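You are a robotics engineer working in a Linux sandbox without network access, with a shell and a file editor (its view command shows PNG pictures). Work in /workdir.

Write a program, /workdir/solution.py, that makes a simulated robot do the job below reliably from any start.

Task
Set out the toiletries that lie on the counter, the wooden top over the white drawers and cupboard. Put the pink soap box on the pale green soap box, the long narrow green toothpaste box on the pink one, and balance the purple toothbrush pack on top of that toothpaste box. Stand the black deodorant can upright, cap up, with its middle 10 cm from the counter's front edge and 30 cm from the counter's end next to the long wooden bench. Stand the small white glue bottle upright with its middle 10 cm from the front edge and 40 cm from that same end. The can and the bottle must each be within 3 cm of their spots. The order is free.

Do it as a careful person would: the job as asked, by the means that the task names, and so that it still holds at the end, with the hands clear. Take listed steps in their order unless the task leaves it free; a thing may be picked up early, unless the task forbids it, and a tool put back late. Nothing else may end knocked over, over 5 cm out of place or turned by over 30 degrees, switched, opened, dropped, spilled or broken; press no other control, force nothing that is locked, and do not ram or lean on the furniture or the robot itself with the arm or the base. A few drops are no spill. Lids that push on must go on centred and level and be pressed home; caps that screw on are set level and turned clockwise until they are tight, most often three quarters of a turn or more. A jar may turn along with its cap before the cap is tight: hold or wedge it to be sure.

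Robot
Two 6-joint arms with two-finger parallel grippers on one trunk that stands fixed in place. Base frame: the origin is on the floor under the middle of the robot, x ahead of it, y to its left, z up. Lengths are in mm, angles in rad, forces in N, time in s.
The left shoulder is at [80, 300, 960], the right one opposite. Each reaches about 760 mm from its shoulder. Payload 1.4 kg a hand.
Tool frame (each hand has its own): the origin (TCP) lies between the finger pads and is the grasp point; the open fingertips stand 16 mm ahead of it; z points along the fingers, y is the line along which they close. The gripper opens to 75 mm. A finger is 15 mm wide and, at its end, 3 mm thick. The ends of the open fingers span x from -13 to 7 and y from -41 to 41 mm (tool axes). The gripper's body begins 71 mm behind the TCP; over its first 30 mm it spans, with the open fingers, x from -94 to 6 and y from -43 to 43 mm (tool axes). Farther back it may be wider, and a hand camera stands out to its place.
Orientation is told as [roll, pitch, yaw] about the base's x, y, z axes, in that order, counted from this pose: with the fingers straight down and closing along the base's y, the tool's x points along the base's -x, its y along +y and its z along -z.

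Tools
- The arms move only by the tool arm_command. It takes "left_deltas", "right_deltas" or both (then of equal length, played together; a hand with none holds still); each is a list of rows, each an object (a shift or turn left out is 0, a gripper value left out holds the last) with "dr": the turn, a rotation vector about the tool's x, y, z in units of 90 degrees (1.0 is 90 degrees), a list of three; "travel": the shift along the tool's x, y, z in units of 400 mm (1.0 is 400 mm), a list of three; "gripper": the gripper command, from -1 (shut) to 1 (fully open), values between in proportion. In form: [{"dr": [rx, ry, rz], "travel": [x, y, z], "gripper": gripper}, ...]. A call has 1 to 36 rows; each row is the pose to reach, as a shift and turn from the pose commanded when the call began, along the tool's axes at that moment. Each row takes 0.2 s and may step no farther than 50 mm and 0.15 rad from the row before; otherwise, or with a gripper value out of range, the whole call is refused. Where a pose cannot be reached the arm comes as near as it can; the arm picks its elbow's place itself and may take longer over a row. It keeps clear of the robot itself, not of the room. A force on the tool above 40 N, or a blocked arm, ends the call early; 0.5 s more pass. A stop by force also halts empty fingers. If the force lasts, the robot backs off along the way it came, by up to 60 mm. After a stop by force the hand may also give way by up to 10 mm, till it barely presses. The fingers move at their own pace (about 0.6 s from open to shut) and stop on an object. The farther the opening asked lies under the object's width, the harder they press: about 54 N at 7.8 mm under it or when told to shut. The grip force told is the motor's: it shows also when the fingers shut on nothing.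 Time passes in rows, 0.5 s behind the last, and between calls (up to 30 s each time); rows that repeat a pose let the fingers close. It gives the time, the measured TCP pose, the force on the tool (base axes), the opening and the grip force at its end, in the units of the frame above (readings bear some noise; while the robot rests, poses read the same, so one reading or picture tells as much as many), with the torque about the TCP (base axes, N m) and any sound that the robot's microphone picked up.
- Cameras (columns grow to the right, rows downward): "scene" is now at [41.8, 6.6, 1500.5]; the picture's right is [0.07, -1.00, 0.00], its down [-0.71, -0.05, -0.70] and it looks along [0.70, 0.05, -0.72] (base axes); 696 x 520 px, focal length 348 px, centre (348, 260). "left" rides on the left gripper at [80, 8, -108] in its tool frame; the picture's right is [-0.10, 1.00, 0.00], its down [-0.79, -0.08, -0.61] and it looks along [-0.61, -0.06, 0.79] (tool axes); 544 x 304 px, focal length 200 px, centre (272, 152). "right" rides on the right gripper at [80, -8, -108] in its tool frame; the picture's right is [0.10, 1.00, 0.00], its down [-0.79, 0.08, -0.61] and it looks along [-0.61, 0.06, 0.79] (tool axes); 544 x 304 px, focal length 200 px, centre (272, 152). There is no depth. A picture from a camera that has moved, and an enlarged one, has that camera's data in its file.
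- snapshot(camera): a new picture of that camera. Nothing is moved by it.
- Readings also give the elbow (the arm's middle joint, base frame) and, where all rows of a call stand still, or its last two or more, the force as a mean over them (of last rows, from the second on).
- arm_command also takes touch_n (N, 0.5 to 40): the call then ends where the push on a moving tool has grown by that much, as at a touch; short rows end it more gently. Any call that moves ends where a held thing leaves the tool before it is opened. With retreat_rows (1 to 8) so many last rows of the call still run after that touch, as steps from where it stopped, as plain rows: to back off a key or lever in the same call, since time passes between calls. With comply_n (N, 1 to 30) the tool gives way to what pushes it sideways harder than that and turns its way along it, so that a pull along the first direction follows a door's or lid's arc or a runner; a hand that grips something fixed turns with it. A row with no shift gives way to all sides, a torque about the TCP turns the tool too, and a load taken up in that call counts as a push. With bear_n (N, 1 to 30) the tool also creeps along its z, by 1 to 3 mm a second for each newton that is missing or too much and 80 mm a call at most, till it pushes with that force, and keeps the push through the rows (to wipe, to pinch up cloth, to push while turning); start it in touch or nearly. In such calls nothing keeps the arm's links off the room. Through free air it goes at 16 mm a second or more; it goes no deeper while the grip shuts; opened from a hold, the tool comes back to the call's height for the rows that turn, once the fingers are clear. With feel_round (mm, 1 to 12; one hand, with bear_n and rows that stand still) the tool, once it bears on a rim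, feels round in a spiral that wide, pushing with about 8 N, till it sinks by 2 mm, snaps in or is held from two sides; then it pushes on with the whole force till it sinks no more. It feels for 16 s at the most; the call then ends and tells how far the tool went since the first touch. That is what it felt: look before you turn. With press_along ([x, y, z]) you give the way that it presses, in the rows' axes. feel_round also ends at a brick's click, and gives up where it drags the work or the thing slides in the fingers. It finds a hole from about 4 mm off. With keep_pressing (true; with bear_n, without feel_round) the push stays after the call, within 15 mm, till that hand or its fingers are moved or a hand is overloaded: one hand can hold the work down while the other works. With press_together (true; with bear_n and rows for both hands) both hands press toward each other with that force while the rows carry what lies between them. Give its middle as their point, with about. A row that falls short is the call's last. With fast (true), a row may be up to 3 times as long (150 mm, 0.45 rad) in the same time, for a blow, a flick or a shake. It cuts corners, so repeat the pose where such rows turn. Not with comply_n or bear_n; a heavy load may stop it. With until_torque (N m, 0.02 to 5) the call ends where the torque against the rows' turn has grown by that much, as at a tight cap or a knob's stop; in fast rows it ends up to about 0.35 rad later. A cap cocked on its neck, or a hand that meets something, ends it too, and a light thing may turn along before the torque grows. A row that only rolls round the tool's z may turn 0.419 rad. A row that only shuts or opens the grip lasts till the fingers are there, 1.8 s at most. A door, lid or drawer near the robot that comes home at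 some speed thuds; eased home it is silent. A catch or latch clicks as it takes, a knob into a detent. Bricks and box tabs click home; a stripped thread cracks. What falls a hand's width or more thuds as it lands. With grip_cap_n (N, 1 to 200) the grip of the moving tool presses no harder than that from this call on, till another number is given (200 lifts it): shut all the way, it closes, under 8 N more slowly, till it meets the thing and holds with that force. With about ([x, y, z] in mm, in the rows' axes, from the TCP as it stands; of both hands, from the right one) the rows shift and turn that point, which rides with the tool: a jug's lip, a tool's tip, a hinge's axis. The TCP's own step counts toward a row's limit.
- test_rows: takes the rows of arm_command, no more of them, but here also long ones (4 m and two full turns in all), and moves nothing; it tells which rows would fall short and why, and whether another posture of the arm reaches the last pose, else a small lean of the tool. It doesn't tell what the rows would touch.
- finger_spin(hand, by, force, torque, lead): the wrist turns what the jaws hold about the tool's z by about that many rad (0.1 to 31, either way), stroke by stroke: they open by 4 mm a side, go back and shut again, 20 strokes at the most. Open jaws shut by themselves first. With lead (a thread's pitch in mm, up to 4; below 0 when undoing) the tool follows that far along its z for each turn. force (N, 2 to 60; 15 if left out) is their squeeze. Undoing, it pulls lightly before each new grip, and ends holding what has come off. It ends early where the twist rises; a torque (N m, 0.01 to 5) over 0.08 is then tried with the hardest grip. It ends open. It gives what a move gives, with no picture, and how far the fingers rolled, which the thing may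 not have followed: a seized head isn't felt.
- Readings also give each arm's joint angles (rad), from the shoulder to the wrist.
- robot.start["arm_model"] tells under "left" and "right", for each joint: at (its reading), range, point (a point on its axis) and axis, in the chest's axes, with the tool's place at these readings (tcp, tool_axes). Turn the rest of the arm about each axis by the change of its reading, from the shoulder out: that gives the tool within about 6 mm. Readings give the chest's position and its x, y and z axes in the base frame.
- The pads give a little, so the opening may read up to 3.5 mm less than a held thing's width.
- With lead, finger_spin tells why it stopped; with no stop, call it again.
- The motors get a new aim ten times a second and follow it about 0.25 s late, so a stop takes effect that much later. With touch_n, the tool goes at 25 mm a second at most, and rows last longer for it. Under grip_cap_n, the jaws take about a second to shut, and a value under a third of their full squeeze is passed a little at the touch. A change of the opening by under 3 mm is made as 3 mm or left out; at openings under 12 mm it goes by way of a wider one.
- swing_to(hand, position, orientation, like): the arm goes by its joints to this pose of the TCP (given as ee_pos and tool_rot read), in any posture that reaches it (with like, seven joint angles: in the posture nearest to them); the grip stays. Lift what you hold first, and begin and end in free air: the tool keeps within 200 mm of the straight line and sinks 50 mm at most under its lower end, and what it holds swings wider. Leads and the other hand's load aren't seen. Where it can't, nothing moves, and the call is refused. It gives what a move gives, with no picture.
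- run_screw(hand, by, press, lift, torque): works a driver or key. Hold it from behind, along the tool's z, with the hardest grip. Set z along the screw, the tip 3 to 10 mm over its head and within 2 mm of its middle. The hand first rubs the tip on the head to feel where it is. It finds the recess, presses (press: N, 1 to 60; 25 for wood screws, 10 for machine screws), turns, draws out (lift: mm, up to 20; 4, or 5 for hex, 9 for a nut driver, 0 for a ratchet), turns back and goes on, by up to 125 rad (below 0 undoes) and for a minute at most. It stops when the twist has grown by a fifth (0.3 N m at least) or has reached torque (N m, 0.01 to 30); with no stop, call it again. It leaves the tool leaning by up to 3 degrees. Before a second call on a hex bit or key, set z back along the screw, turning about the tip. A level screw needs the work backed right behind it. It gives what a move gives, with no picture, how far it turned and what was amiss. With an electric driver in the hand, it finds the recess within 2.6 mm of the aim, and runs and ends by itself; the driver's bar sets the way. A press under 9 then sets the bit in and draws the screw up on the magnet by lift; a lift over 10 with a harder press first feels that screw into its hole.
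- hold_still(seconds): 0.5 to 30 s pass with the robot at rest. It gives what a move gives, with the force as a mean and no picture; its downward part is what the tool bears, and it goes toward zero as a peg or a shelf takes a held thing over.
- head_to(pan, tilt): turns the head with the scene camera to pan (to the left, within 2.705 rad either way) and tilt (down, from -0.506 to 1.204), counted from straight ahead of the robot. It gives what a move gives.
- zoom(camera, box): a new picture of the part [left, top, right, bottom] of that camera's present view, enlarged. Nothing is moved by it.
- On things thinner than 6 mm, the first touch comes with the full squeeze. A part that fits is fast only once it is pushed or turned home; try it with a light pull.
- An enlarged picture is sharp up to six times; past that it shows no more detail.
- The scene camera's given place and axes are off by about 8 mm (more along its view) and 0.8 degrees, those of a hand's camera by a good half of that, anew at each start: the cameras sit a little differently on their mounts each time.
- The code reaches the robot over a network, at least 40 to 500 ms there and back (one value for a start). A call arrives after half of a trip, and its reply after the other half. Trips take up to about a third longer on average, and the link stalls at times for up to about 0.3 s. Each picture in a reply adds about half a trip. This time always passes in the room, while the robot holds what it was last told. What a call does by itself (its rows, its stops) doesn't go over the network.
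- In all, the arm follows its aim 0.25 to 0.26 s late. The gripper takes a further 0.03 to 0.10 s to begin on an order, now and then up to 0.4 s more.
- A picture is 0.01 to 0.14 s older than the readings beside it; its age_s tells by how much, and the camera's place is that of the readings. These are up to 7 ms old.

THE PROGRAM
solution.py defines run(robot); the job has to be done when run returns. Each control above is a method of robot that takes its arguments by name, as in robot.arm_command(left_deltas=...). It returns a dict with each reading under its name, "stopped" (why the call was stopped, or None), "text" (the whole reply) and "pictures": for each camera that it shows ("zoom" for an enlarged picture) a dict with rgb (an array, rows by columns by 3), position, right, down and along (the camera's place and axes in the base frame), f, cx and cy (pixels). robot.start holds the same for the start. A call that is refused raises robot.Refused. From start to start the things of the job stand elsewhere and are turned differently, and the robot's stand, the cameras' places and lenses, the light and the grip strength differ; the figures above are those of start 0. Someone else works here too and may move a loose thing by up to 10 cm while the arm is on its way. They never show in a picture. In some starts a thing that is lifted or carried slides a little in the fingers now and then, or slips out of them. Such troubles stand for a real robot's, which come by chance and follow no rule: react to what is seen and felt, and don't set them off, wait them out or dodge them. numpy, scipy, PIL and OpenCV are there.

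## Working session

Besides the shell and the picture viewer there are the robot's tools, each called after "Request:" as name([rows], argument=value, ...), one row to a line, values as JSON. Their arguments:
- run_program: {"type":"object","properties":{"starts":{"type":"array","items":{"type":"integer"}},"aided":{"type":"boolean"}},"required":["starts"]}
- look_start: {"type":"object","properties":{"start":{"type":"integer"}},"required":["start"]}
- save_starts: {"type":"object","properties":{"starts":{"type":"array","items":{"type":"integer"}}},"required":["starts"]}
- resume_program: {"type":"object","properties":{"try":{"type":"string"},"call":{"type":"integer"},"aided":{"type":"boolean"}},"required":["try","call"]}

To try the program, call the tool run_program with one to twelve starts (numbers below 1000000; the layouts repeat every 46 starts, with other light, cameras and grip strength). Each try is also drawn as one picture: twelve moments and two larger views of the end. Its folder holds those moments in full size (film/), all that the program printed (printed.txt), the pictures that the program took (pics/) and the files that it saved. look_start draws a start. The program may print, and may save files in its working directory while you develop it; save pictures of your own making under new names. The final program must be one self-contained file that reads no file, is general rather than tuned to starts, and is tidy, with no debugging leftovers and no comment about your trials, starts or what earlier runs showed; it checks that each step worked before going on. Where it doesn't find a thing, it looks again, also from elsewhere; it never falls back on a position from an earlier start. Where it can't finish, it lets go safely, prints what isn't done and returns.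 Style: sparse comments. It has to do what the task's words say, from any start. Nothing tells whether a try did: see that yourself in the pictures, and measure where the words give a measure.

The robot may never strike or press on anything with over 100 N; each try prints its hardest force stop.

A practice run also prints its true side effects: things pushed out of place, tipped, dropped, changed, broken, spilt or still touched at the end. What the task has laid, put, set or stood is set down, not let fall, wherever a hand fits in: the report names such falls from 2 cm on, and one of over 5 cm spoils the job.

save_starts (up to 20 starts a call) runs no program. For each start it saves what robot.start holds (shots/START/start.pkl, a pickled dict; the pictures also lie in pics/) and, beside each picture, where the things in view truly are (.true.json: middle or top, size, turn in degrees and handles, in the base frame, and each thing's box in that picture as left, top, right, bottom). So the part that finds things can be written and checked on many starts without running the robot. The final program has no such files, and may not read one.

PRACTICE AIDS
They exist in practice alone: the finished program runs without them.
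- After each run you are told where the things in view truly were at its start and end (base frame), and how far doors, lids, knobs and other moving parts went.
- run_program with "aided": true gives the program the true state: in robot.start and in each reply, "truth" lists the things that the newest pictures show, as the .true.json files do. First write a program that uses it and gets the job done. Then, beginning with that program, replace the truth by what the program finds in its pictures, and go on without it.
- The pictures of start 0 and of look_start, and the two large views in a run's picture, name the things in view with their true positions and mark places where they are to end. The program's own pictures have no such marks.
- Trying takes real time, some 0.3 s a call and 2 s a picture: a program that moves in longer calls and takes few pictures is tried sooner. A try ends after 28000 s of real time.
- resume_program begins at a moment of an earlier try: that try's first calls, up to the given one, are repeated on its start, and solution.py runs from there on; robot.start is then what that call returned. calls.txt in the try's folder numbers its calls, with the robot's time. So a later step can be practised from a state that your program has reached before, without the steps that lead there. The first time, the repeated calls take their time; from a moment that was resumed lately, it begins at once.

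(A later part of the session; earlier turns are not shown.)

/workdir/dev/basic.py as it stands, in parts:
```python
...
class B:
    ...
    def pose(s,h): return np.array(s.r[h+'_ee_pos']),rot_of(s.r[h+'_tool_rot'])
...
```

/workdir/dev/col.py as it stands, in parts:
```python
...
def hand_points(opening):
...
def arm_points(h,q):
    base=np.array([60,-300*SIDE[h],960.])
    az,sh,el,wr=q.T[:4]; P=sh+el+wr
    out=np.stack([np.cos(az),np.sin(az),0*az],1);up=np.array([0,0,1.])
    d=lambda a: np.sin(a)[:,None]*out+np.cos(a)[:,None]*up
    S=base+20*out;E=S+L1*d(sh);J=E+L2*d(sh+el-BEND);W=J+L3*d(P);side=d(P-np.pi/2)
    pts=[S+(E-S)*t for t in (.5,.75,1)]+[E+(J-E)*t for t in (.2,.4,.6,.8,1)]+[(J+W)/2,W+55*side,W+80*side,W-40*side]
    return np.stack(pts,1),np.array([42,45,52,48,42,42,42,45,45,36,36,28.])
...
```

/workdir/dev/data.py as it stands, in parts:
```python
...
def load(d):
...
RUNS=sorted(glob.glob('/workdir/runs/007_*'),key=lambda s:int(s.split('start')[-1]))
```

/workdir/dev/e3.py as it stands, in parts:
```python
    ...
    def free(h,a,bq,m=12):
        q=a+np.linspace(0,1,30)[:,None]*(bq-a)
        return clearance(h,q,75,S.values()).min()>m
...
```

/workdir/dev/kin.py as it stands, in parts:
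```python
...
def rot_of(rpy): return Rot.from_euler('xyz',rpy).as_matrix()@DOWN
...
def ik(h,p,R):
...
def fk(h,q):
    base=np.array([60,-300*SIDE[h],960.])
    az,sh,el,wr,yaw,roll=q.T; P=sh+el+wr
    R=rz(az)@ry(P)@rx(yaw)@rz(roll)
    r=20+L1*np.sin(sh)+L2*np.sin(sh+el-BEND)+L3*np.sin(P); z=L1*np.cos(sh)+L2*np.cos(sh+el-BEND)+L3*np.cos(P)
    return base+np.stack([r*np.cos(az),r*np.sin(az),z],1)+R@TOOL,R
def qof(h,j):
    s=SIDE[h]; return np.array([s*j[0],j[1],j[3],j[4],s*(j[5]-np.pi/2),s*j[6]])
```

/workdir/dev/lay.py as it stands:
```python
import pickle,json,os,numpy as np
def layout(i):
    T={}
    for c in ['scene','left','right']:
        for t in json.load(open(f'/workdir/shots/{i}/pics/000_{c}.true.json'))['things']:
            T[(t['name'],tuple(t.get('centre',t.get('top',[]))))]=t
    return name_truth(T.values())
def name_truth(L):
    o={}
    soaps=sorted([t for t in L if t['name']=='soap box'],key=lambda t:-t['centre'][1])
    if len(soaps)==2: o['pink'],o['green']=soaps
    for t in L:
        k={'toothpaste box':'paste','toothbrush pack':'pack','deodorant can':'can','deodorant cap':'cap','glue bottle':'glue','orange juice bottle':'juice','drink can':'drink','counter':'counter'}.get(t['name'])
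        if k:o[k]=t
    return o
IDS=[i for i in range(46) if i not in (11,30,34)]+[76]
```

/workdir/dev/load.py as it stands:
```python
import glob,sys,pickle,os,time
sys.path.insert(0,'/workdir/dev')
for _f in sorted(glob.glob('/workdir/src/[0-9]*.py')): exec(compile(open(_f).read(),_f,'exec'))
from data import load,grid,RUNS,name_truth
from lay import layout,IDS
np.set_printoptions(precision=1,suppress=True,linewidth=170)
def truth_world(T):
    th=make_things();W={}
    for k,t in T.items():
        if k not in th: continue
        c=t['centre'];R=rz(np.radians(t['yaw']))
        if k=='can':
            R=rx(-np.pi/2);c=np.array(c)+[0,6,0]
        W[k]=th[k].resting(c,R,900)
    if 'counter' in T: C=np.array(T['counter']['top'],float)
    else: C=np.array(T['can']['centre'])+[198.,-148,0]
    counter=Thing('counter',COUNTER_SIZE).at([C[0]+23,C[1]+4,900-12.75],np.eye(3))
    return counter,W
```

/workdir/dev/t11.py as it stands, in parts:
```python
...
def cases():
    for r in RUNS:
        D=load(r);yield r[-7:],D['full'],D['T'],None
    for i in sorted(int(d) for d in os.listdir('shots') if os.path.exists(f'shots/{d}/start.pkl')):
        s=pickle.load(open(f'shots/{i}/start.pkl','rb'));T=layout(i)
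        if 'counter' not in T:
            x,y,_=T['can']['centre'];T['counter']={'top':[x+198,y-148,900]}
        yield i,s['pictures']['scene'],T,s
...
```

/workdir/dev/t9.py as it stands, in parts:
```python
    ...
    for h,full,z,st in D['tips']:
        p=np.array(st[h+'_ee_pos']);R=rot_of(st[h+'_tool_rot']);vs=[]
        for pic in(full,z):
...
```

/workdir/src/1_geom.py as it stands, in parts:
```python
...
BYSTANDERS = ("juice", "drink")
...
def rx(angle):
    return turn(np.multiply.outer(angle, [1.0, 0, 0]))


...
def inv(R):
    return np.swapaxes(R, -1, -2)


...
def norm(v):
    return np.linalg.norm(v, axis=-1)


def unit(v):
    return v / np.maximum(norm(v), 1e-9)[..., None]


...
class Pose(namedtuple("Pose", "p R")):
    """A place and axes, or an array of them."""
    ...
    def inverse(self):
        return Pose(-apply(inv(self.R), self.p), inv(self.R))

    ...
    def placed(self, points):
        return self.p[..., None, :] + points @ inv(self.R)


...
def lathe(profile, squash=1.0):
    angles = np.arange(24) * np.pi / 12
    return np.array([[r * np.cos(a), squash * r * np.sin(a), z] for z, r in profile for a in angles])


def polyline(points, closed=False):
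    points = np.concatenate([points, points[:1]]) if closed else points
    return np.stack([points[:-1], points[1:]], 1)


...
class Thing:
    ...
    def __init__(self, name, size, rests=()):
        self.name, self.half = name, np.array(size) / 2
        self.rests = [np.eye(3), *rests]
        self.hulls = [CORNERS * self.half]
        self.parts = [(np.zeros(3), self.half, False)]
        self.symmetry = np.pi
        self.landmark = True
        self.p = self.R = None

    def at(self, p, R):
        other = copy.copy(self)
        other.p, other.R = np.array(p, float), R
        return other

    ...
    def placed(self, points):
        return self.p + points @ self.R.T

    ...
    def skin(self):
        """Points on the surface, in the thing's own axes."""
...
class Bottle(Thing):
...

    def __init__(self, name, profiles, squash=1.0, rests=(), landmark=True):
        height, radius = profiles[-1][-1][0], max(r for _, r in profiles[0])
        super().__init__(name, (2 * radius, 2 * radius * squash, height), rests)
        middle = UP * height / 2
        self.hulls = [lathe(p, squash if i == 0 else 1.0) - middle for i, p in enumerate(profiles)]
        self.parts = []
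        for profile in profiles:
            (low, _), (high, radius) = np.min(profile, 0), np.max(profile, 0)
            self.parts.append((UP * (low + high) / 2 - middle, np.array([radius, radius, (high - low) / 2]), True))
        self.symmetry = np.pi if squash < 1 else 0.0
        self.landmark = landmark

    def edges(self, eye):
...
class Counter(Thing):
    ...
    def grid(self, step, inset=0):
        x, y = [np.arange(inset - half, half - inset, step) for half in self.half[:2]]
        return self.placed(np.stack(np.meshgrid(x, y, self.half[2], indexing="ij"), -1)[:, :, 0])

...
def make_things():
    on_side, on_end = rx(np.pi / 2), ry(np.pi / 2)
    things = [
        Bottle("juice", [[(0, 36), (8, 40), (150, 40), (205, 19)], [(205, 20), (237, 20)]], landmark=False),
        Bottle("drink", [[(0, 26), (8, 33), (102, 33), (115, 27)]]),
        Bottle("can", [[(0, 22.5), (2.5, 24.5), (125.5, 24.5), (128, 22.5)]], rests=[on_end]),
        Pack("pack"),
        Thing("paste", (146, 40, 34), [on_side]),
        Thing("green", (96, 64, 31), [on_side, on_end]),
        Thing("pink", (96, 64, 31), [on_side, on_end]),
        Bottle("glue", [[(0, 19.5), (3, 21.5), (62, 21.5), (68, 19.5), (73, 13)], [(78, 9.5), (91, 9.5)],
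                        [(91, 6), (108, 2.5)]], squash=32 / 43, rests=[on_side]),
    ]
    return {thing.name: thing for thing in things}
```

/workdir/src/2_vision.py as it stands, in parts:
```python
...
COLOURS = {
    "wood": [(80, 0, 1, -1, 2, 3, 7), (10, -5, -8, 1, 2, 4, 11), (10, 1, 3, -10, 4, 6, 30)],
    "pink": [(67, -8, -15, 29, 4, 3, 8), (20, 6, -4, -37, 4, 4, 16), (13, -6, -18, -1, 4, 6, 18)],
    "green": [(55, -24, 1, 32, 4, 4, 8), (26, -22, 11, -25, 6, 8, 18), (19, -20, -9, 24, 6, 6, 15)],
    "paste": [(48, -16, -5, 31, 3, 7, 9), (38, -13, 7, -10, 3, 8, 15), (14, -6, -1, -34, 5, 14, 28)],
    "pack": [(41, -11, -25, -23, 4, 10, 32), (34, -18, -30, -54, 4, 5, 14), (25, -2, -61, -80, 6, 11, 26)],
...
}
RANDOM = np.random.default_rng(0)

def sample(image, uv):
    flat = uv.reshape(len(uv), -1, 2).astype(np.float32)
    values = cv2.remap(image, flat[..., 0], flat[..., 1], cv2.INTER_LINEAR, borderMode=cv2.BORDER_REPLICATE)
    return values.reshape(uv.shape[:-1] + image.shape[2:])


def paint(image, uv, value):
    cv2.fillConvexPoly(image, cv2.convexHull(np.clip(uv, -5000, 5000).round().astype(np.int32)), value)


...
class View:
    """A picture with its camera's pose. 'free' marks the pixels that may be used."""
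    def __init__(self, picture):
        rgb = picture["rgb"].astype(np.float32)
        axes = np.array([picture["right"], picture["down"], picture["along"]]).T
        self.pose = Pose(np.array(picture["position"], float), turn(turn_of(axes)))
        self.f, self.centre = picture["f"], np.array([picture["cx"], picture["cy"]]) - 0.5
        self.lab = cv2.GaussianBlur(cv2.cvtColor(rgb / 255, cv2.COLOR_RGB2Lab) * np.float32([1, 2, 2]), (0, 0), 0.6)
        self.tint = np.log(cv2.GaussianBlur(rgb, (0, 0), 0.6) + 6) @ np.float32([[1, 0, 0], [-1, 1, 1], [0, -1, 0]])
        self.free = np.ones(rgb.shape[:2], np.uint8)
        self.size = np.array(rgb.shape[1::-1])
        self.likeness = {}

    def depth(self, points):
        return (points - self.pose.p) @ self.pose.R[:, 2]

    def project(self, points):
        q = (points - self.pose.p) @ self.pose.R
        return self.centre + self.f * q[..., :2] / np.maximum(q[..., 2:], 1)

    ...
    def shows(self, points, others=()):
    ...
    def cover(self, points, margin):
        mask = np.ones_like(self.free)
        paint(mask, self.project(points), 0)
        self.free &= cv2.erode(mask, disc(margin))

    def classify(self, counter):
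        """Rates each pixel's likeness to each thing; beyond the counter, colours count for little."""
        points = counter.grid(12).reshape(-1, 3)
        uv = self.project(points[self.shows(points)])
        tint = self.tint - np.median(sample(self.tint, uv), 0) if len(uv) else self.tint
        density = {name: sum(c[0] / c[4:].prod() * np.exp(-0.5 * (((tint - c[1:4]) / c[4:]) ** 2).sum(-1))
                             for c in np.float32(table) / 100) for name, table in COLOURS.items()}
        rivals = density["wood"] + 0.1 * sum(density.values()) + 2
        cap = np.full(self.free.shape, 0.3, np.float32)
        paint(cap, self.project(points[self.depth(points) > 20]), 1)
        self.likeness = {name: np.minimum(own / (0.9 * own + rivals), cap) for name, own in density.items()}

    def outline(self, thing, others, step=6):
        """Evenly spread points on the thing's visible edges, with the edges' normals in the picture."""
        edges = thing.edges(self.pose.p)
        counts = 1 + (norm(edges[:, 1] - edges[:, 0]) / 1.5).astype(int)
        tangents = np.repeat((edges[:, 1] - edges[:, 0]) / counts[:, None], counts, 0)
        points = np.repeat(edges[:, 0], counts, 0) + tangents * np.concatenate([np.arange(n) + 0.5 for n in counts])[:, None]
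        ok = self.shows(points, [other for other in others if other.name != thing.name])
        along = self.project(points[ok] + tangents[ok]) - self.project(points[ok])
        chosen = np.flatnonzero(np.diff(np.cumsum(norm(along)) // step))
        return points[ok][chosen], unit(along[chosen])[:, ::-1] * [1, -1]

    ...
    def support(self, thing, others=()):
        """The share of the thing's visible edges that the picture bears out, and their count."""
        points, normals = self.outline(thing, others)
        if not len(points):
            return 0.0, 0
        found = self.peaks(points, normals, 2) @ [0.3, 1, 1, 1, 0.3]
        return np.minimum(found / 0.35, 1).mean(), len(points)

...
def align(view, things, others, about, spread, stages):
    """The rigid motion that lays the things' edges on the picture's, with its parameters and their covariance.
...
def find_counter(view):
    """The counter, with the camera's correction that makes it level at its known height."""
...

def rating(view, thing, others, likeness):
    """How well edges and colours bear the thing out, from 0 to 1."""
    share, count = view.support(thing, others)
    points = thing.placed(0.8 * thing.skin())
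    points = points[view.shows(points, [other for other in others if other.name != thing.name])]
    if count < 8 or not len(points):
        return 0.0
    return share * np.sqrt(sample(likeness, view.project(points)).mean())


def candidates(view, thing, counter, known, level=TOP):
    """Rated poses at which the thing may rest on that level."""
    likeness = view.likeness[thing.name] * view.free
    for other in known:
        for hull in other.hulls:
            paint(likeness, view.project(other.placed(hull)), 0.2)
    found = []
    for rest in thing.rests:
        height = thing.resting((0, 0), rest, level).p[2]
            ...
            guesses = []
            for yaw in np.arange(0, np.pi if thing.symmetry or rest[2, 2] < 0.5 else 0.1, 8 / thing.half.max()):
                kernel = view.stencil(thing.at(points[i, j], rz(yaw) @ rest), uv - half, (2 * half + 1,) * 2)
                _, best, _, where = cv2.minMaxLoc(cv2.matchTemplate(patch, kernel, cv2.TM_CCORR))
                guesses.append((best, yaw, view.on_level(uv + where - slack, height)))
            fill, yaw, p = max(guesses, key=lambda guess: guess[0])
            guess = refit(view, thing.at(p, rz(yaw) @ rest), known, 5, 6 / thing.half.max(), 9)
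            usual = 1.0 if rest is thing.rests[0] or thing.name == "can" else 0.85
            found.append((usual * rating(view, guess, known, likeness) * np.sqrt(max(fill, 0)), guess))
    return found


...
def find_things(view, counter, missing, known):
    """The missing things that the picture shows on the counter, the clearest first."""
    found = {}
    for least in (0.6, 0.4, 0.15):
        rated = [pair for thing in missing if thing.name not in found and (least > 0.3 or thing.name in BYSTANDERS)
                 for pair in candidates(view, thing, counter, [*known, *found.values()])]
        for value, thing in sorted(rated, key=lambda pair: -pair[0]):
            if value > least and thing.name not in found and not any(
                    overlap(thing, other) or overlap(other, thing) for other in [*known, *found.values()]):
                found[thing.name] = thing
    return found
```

View /workdir/dev/a.jpg

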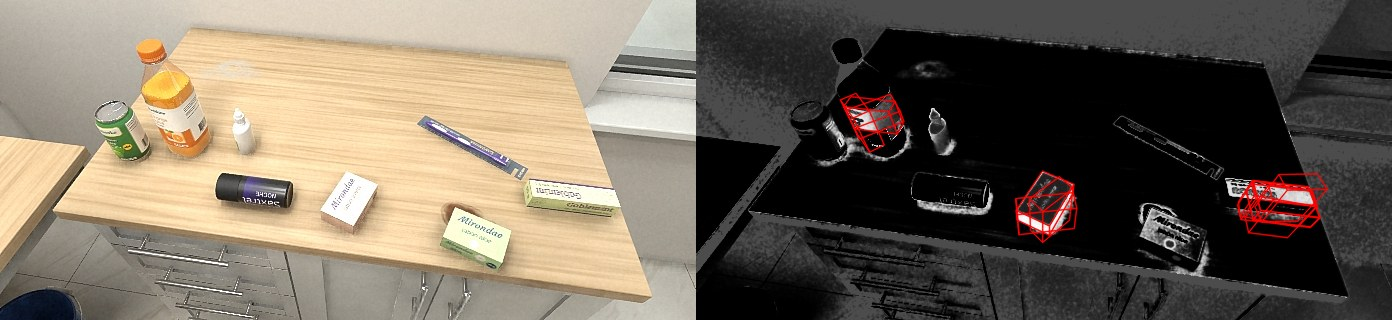

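```bash
cd /workdir && python - <<'E'
s=open('src/2_vision.py').read()
a=s.index('    def classify(self');b=s.index('    def outline(')
s=s[:a]+'''    def classify(self, counter):
        """Rates each pixel's likeness to each thing; beyond the counter, colours count for little."""
        points = counter.grid(12).reshape(-1, 3)
        uv = self.project(points[self.shows(points)])
        wood = np.median(sample(self.tint, uv) if len(uv) else self.tint.reshape(-1, 3), 0)
        density = dict.fromkeys(COLOURS, 0.0)
        for name, table in COLOURS.items():
            for weight, mean, spread in (np.split(row, [1, 4]) for row in np.float32(table) / 100):
                clipped = np.minimum((wood + mean) @ np.linalg.inv(TINT), np.float32(np.log(261))) @ TINT
                density[name] += weight / spread.prod() * np.exp(-0.5 * (((self.tint - clipped) / spread) ** 2).sum(-1))
        rivals = density["wood"] + 0.1 * sum(density.values()) + 2
        other = 0.3 * (1 - density["wood"] / rivals)
        cap = np.full(self.free.shape, 0.25, np.float32)
        paint(cap, self.project(points[self.depth(points) > 20]) if len(uv) else np.zeros((1, 2)), 1)
        self.likeness = {name: np.clip(own / (0.9 * own + rivals), other, cap) for name, own in density.items()}

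'''+s[b:]
s=s.replace("@ np.float32([[1, 0, 0], [-1, 1, 1], [0, -1, 0]])","@ TINT")
s=s.replace("RANDOM = np","TINT = np.float32([[1, 0, 0], [-1, 1, 1], [0, -1, 0]])\nRANDOM = np")
a=s.index('def rating(');b=s.index('def candidates(')
s=s[:a]+'''def surface(view, thing, others):
    """Pixels that show the thing."""
    points = thing.placed(0.8 * thing.skin())
    return view.project(points[view.shows(points, [other for other in others if other.name != thing.name])])


def rating(view, thing, others):
    """How well edges and colours bear the thing out, from 0 to 1."""
    share, count = view.support(thing, others)
    uv = surface(view, thing, others)
    if count < 8 or not len(uv):
        return 0.0
    return share ** 2 * np.sqrt(sample(view.likeness[thing.name], uv).mean())


'''+s[b:]
s=s.replace("rating(view, guess, known, likeness)","rating(view, guess, known)")
s=s.replace("for least in (0.6, 0.4, 0.15):","for least in (0.55, 0.35, 0.2, 0.05):").replace("least > 0.3 or","least > 0.1 or")
s=s.replace("""                found[thing.name] = thing
    return found
""","""                found[thing.name] = thing
    if "pink" in found and "green" in found:
        pink, green = found["pink"], found["green"]
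        if np.less(*[sample(view.tint, surface(view, box, []))[:, 0].mean() for box in (pink, green)]):
            found.update(pink=pink.at(green.p, green.R), green=green.at(pink.p, pink.R))
    return found


def cap_first(view, can, others):
    """The can with its z toward the cap: the purple band is deepest at the cap's rim."""
    def purple(low, high):
        ring = lathe([(z, can.half[0]) for z in np.linspace(low, high, 4)])
        points = can.placed(ring)
        facing = (unit(view.pose.p - points) * unit(ring * [1, 1, 0] @ can.R.T)).sum(1) > 0.15
        uv = view.project(points[facing & view.shows(points, [other for other in others if other.name != "can"])])
        return -sample(view.tint, uv)[:, 1].mean() if len(uv) else np.nan

    lead = purple(3, 14) - purple(-14, -3) + purple(-30, -21) - purple(21, 30)
    return can.at(can.p, can.R @ rx(np.pi)) if lead < 0 else can
""")
open('src/2_vision.py','w').write(s)
s=open('src/1_geom.py').read()
s=s.replace("        self.landmark = True\n","").replace(", landmark=True","").replace(", landmark=False","").replace("        self.landmark = landmark\n","")
open('src/1_geom.py','w').write(s)
E
cat > dev/u1.py <<'E'
exec(open('/workdir/dev/load.py').read())
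import t11,t5,kin
from multiprocessing import Pool
cv2.setNumThreads(1)
CS=list(t11.cases())
def one(i):
    name,pic,T,s=CS[i];v=View(pic);t0=time.time()
    if s:
        for h in ('left','right'):
            q=kin.qof(h,s[h+'_joint angles'])[None];p,R=kin.fk(h,q);H=t5.hand_points(75);A,ra=t5.arm_points(h,q)
            P=np.r_[p+H[:,:3]@R[0].T,A[0]];r=np.r_[H[:,3],ra]+15
            for u,d,rr in zip(v.project(P),v.depth(P),r): cv2.circle(v.free,tuple(u.astype(int)),int(rr*v.f/d),0,-1)
    c,fix=find_counter(v);v.pose=fix*v.pose;v.classify(c)
    tc,W=truth_world(T);M=Pose(c.p,c.R)*Pose(tc.p,tc.R).inverse()
    F=find_things(v,c,list(make_things().values()),[]);o=[]
    if 'can' in F: F['can']=cap_first(v,F['can'],[])
    for k in W:
        t=W[k].at(*(M*W[k]));vis=v.shows(t.placed(t.skin())).mean()
        e=norm(F[k].p-t.p) if k in F else -1
        if k in F and (abs(F[k].R[:,2]@t.R[:,2]-1)>.1): e+=1000
        if (e>14 and (k not in BYSTANDERS or vis>.8)) or (e<0 and vis>.8): o.append(f'{k}:{e:.0f}(vis {vis:.1f})')
    if norm(c.p-tc.p)>35: o=[f'COUNTER {c.p-tc.p} {v.support(c)}']
    return name,o
if __name__=='__main__':
    with Pool(2) as P: R=P.map(one,range(len(CS)))
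    for n,o in R:
        if o: print(n,*o)
E
export OMP_NUM_THREADS=1 OPENBLAS_NUM_THREADS=1; time python dev/u1.py
```

```text
  File "<stdin>", line 52
    """The can with its z toward the cap: the purple band is deepest at the cap's rim."""
                                                                               ^
SyntaxError: unterminated string literal (detected at line 52)
multiprocessing.pool.RemoteTraceback: 
"""
Traceback (most recent call last):
  File "/workdir/dev/u1.py", line 16, in one
    if 'can' in F: F['can']=cap_first(v,F['can'],[])
                            ^^^^^^^^^
NameError: name 'cap_first' is not defined
"""

The above exception was the direct cause of the following exception:

Traceback (most recent call last):
  File "/workdir/dev/u1.py", line 25, in <module>
    with Pool(2) as P: R=P.map(one,range(len(CS)))
                         ~~~~~^^^^^^^^^^^^^^^^^^^^
NameError: name 'cap_first' is not defined

real	0m15.887s
user	0m24.937s
sys	0m0.697s
```

```bash
cd /workdir && python - <<'E'
s=open('src/2_vision.py').read()
a=s.index('    def classify(self');b=s.index('    def outline(')
s=s[:a]+'''    def classify(self, counter):
        """Rates each pixel's likeness to each thing; beyond the counter, colours count for little."""
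        points = counter.grid(12).reshape(-1, 3)
        uv = self.project(points[self.shows(points)])
        wood = np.median(sample(self.tint, uv) if len(uv) else self.tint.reshape(-1, 3), 0)
        density = dict.fromkeys(COLOURS, 0.0)
        for name, table in COLOURS.items():
            for weight, mean, spread in (np.split(row, [1, 4]) for row in np.float32(table) / 100):
                clipped = np.minimum((wood + mean) @ np.linalg.inv(TINT), np.float32(np.log(261))) @ TINT
                density[name] += weight / spread.prod() * np.exp(-0.5 * (((self.tint - clipped) / spread) ** 2).sum(-1))
        rivals = density["wood"] + 0.1 * sum(density.values()) + 2
        other = 0.3 * (1 - density["wood"] / rivals)
        cap = np.full(self.free.shape, 0.25, np.float32)
        if len(uv):
            paint(cap, self.project(points[self.depth(points) > 20]), 1)
        self.likeness = {name: np.clip(own / (0.9 * own + rivals), other, cap) for name, own in density.items()}

'''+s[b:]
s=s.replace("@ np.float32([[1, 0, 0], [-1, 1, 1], [0, -1, 0]])","@ TINT")
s=s.replace("RANDOM = np","TINT = np.float32([[1, 0, 0], [-1, 1, 1], [0, -1, 0]])\nRANDOM = np")
a=s.index('def rating(');b=s.index('def candidates(')
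s=s[:a]+'''def surface(view, thing, others):
    """Pixels that show the thing."""
    points = thing.placed(0.8 * thing.skin())
    return view.project(points[view.shows(points, [other for other in others if other.name != thing.name])])


def rating(view, thing, others):
    """How well edges and colours bear the thing out, from 0 to 1."""
    share, count = view.support(thing, others)
    uv = surface(view, thing, others)
    if count < 8 or not len(uv):
        return 0.0
    return share ** 2 * np.sqrt(sample(view.likeness[thing.name], uv).mean())


'''+s[b:]
s=s.replace("rating(view, guess, known, likeness)","rating(view, guess, known)")
s=s.replace("for least in (0.6, 0.4, 0.15):","for least in (0.55, 0.35, 0.2, 0.05):").replace("least > 0.3 or","least > 0.1 or")
s=s.replace("""                found[thing.name] = thing
    return found
""",'''                found[thing.name] = thing
    if "pink" in found and "green" in found:
        pink, green = found["pink"], found["green"]
        if np.less(*[sample(view.tint, surface(view, box, []))[:, 0].mean() for box in (pink, green)]):
            found.update(pink=pink.at(green.p, green.R), green=green.at(pink.p, pink.R))
    return found


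def cap_first(view, can, others):
    """The can with its z toward the cap: the purple band is deepest at the cap's rim."""
    def purple(low, high):
        ring = lathe([(z, can.half[0]) for z in np.linspace(low, high, 4)])
        points = can.placed(ring)
        facing = (unit(view.pose.p - points) * unit(ring * [1, 1, 0] @ can.R.T)).sum(1) > 0.15
        uv = view.project(points[facing & view.shows(points, [other for other in others if other.name != "can"])])
        return -sample(view.tint, uv)[:, 1].mean() if len(uv) else np.nan

    lead = purple(3, 14) - purple(-14, -3) + purple(-30, -21) - purple(21, 30)
    return can.at(can.p, can.R @ rx(np.pi)) if lead < 0 else can
''')
open('src/2_vision.py','w').write(s)
s=open('src/1_geom.py').read()
s=s.replace("        self.landmark = True\n","").replace(", landmark=True","").replace(", landmark=False","").replace("        self.landmark = landmark\n","")
open('src/1_geom.py','w').write(s)
E
export OMP_NUM_THREADS=1 OPENBLAS_NUM_THREADS=1; time python dev/u1.py 2>&1 | tail -40
```

```text
2 paste:28(vis 0.5)
4 paste:23(vis 0.6)
5 can:1021(vis 0.6)
7 paste:1020(vis 0.5)
8 green:1042(vis 0.5)
14 paste:39(vis 0.6)
15 can:1012(vis 0.8)
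16 pink:20(vis 1.0) green:23(vis 1.0) paste:26(vis 1.0) pack:24(vis 1.0) can:1056(vis 0.2) juice:63(vis 0.8) drink:48(vis 0.9)
17 paste:1004(vis 1.0)
25 COUNTER [140.5  -3.3   0. ] (np.float64(0.50664712291394), 165)
26 paste:1021(vis 0.5)
27 paste:46(vis 0.6)
28 green:1027(vis 0.3)
29 can:16(vis 0.8)
32 paste:34(vis 0.7)
33 juice:61(vis 0.8) drink:20(vis 0.9)
37 can:1029(vis 0.7) juice:20(vis 0.8)
40 can:1019(vis 0.7)
41 paste:23(vis 0.7) can:1035(vis 0.7)
42 can:1020(vis 0.6) glue:1060(vis 1.0)
43 COUNTER [116.7  -2.4   0. ] (np.float64(0.3993176913540523), 153)
45 green:71(vis 0.3) pack:24(vis 0.7)
46 can:1029(vis 0.7)
47 COUNTER [123.5 -15.6   0. ] (np.float64(0.43880685120958907), 162)
48 paste:35(vis 0.6)
50 paste:20(vis 0.8) can:1027(vis 0.6)
54 COUNTER [88.5 12.   0. ] (np.float64(0.38113427132642963), 189)
60 COUNTER [ 99.4 -13.9   0. ] (np.float64(0.5713679108289725), 150)
65 can:1058(vis 0.7)
68 can:1024(vis 0.7)
real	1m59.285s
user	3m37.659s
sys	0m1.301s
```

```bash
cd /workdir && cat > dev/u5.py <<'E'
import sys;sys.path.insert(0,'dev')
import t5,vis,kin
exec(open('/workdir/dev/load.py').read())
FINGER=np.array([[-45,3.1,-27.8],[-20,.9,-1.2],[-2,0,13.8],[6.5,.9,15.8],[6.8,3.8,15.6],[7,5.4,6],[7,8.7,-12],[7,15.9,-29.3]])
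class Fingers(Thing):
    def __init__(s): super().__init__('fingers',(1,1,1));s.parts=[]
    def edges(s,eye): return s.placed(np.concatenate([polyline((FINGER+[0,37.5,0])*[1,k,1]) for k in(-1,1)]))
out=[]
for r in RUNS:
    D=load(r);c,W=truth_world(D['T']);mount={}
    for h,full,z,st in D['tips']:
        read=Pose(np.array(st[h+'_ee_pos']),kin.rot_of(st[h+'_tool_rot']));v=View(full);v.pose=read.inverse()*v.pose
        f=Fingers().at([0,0,0],np.eye(3));m=align(v,[f],[],v.pose.p,np.diag([4,4,4,.006,.006,.006]),[(16,1500),(5,100),(4,0)])[0]
        mount[h]=m.inverse()*v.pose
    for h,k,pic,st,sz in D['hand']:
        read=Pose(np.array(st[h+'_ee_pos']),kin.rot_of(st[h+'_tool_rot']));v=View(pic);v.pose=read*mount[h];H=t5.hand_points(75)[:,:3]
        for part in (H[(H[:,1]>30)&(H[:,2]>-63)],H[(H[:,1]<-30)&(H[:,2]>-63)],H[(H[:,2]<-50)&(H[:,2]>-85)]): v.cover(read.placed(part),4)
        L=[t for n,t in W.items() if n not in BYSTANDERS]+[c];t0=time.time()
        m,x,cov=align(v,L,[t for n,t in W.items() if n in BYSTANDERS],read.p,np.diag([8,8,8,.05,.05,.05]),[(36,4000),(8,300),(4,0)])
        true=m.inverse()*read;v.pose=true*mount[h]
        q=kin.ik(h,read.p[None],read.R[None])[0][0];qt=kin.ik(h,true.p[None],true.R[None])[0][0]
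        sup=np.array([v.support(t,list(W.values())) for t in L])
        print(r[-7:],h[0],f'{k:5}',(true.p-read.p),'dq',np.degrees(qt-q),'q',np.degrees(q).astype(int),(sup.prod(1).sum()/sup[:,1].sum()).round(2))
E
python dev/u5.py
```

```text
_start0 l can   [-1.3  2.   2.1] dq [ 1.1  1.4 -2.2  2.3  1.6  1.4] q [  1  18  76  83  -3 -88] 1.0
_start0 l glue  [ 0.7  1.1 -2.9] dq [ 0.4  1.8 -2.5  2.6  1.   0.8] q [-5 20 79 42 25 32] 0.98
_start0 l pink  [ 0.9  6.9 -2.9] dq [ 1.2  1.2 -1.2  1.6  1.   1.7] q [-38  28  65  81 -18 -68] 0.97
_start0 r pink  [ 1.7 -0.4 -3.8] dq [-0.   0.9 -0.5  0.3 -0.1 -2.6] q [ 57   9 110   5  26  15] 0.97
_start0 r green [-1.   2.4  0.6] dq [ 0.8  0.4 -0.7  0.7  0.3 -1.7] q [ 27 -12 112  35 -14 -12] 0.98
_start0 r paste [-0.2  1.1  2.4] dq [ 0.1 -0.2 -0.3  0.5 -0.5 -1.5] q [ -8 -24 137  16 -14 -10] 0.98
_start0 r pack  [ 2.  -1.7 -0.3] dq [-0.4  2.1 -4.2  2.1 -0.8 -2. ] q [24 56 32 66 47 54] 0.99
_start1 l can   [ 0.   2.6 -1.8] dq [ 0.2  3.2 -4.5  4.5 -0.3 -1.3] q [  8  26  67  81   9 -82] 0.98
_start1 l glue  [ 2.6  4.9 -6.8] dq [ 0.8  2.9 -3.7  3.6  0.3 -0.7] q [-13  23  74  44 -20 -30] 0.95
_start1 l pink  [ 4.1  9.4 -4.5] dq [ 1.2  2.  -2.4  2.8 -0.2 -0.3] q [-41  28  69  65 -31 -61] 0.97
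_start1 r pink  [ 1.9 -1.8 -6.1] dq [ 0.1  2.5 -3.5  2.7  0.9 -1. ] q [42 41 46 62  3 14] 0.98
_start1 r green [ 1.4 -1.4 -3.8] dq [ 0.1  1.9 -2.2  1.9  0.8 -0.7] q [31 22 66 63 23 39] 1.0
_start1 r paste [-0.1 -1.7  1. ] dq [-0.3  1.9 -3.4  3.3 -0.3 -0.2] q [15 29 69 72 46 80] 0.99
_start1 r pack  [ 3.4 -0.8 -4.3] dq [-0.   4.6 -8.5  5.3  0.3 -0.8] q [12 54 40 38 31 24] 0.99
_start2 l glue  [ 3.8  1.3 -6.7] dq [-0.3  4.  -7.2  5.7 -1.1  2.7] q [-13  44  49  36  22  17] 0.97
_start2 l pink  [ 2.3  6.5 -6.7] dq [ 0.2  3.9 -5.9  4.5 -0.9  3.6] q [-45  45  42  66 -31 -49] 0.93
_start2 r pink  [ 0.6 -4.8 -6.3] dq [-1.   3.1 -4.7  4.  -2.  -2.6] q [35 40 47 68 14 22] 0.98
_start2 r green [ 1.2 -3.6 -8.7] dq [-1.2  1.5 -1.4  1.5 -2.7 -3.3] q [31 19 80 47 42 44] 0.98
_start2 r paste [ 1.6  1.4 -0.6] dq [-0.4  2.9 -4.7  4.1 -2.2 -2.1] q [ -4  29  65  56 -17 -21] 0.94
_start2 r pack  [ 3.  -3.6 -6.1] dq [-0.9  3.9 -7.4  6.1 -2.8 -2.3] q [ 6 47 54 23  5  6] 1.0
_start4 l glue  [-0.9 -1.8  5.9] dq [-0.4 -1.5  2.2 -1.9 -0.4  2.2] q [ -9  52  34  47 -35 -29] 0.83
_start4 l pink  [ 0.6  0.9 -0.1] dq [-0.2  1.8 -4.1  2.1 -1.2  1.8] q [ -19   57   26   83   25 -107] 0.98
_start4 r pink  [-0.7  0.8 -4.6] dq [ 0.4  2.7 -4.5  4.   1.  -0.7] q [ 20  42  51  58 -37 -52] 0.96
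_start4 r green [ 3.6 -4.5 -6. ] dq [-0.5  2.3 -2.9  2.5  0.2 -1.3] q [29 27 69 41 31 30] 0.99
_start8 l can   [1.  3.6 6.8] dq [ 1.2 -0.3 -0.8  0.7  1.7 -1.2] q [  3  27  63  83   1 -85] 0.94
_start8 l glue  [-2.6  1.9  3.9] dq [ 1.1 -1.   0.6 -0.   2.3 -1. ] q [-2 24 77 35 -9 -4] 0.96
_start8 l pink  [-2.7  5.8  5.2] dq [ 0.7 -1.6  1.7 -0.5  0.6 -1.7] q [-24  40  60  52  49  57] 0.97
_start8 r pink  [ 1.4 -2.7 -1.3] dq [-0.4  3.1 -5.3  4.7 -0.4 -1.6] q [ 20  37  55  68 -33 -58] 0.97
_start8 r green [ 0.2 -2.9 -2.4] dq [-0.5  2.4 -2.9  2.7 -0.4 -1.6] q [16 16 69 79 12 46] 0.96
_start8 r paste [-0.2  2.5 -1.4] dq [ 0.2  1.8 -2.6  2.5 -0.3 -0.9] q [  6  28  66  72 -27 -69] 0.98
_start8 r pack  [ 3.1 -3.  -5.4] dq [ -0.4   5.7 -10.2   6.8  -0.4  -1.6] q [ 12  48  41  55  -5 -12] 0.98
start13 l can   [-2.4 -1.   3.7] dq [-1.2 -2.5  2.5 -2.7 -2.3 -3.4] q [-10  15  80  77  12  78] 0.96
start13 l glue  [-2.4 -1.5  8.7] dq [-0.7 -2.4  2.4 -2.4 -1.8 -2.3] q [-12  12  95  33 -31 -31] 0.91
start13 l pink  [-1.4 -5.4  7.1] dq [-1.5 -1.5  1.  -1.6 -2.8 -3.2] q [-33   9  96  39  -5 -11] 0.98
start13 r pink  [ 3.1 -2.5 -1.7] dq [ 0.1  1.5 -2.   1.4  1.7 -0.1] q [54 49 35 80 37 69] 0.95
start13 r green [ 1.  -0.6 -1. ] dq [ 0.5  0.9 -0.8  0.8  1.5  0.5] q [27  3 86 66 13 30] 0.98
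start13 r paste [0.5 3.3 1.9] dq [ 0.6  2.1 -3.6  3.1  0.6  1.1] q [ 11  34  61  81  17 -80] 0.99
start13 r pack  [ 2.1 -0.6  1.1] dq [ 0.1  2.3 -4.4  3.3  1.1  0.6] q [23 42 54 51 34 46] 0.99
start15 l can   [-0.9  1.3  3.9] dq [ 0.8  0.5 -1.3  1.3  1.4  1.3] q [  6  26  68  80   5 -83] 0.99
start15 l glue  [0.9 1.7 0.5] dq [ 0.5  0.3 -0.6  0.4  1.2  0.9] q [-11  30  61  52   3   3] 0.98
start15 l pink  [ 0.7 -0.7 -1.3] dq [ 0.4  0.3 -0.3  0.2  1.5  1.6] q [-39   3 115   8 -21 -16] 0.96
start15 r pink  [1.3 0.9 2.1] dq [ 0.6  0.8 -0.9  0.9  2.7  2.9] q [56 43 54 60 53 60] 0.98
start15 r green [ 1.5 -1.   1.2] dq [ 0.5  0.3 -0.2  0.3  2.2  2.5] q [38  1 96 46 31 36] 0.96
start15 r paste [ 2.1 -2.5  1.6] dq [ 0.1  0.5 -1.   0.9  1.7  2.6] q [12 20 76 64 18 45] 0.97
start15 r pack  [-0.2  6.6 -1.6] dq [ 1.   0.8 -1.7  1.2  2.2  3.3] q [  9  45  59  25 -28 -23] 0.98
start18 l glue  [ 0.1  0.1 -8.1] dq [-0.   2.6 -4.2  3.8 -0.3 -0.6] q [-18  45  50  30  13  13] 0.98
start18 l pink  [ 3.   4.7 -7. ] dq [ 0.5  3.6 -6.   4.4  0.   0.3] q [-45  53  33  52 -18 -18] 0.96
start18 r pink  [ 4.9 -7.2 -7.7] dq [-1.1  2.8 -3.4  3.2 -0.2  0.1] q [32 26 78 44 34 43] 0.94
start18 r green [ 0.7  2.8 -7.1] dq [ 0.1  3.5 -4.5  4.3 -0.3  2.1] q [ -3  22  74  49 -39 -46] 0.95
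```

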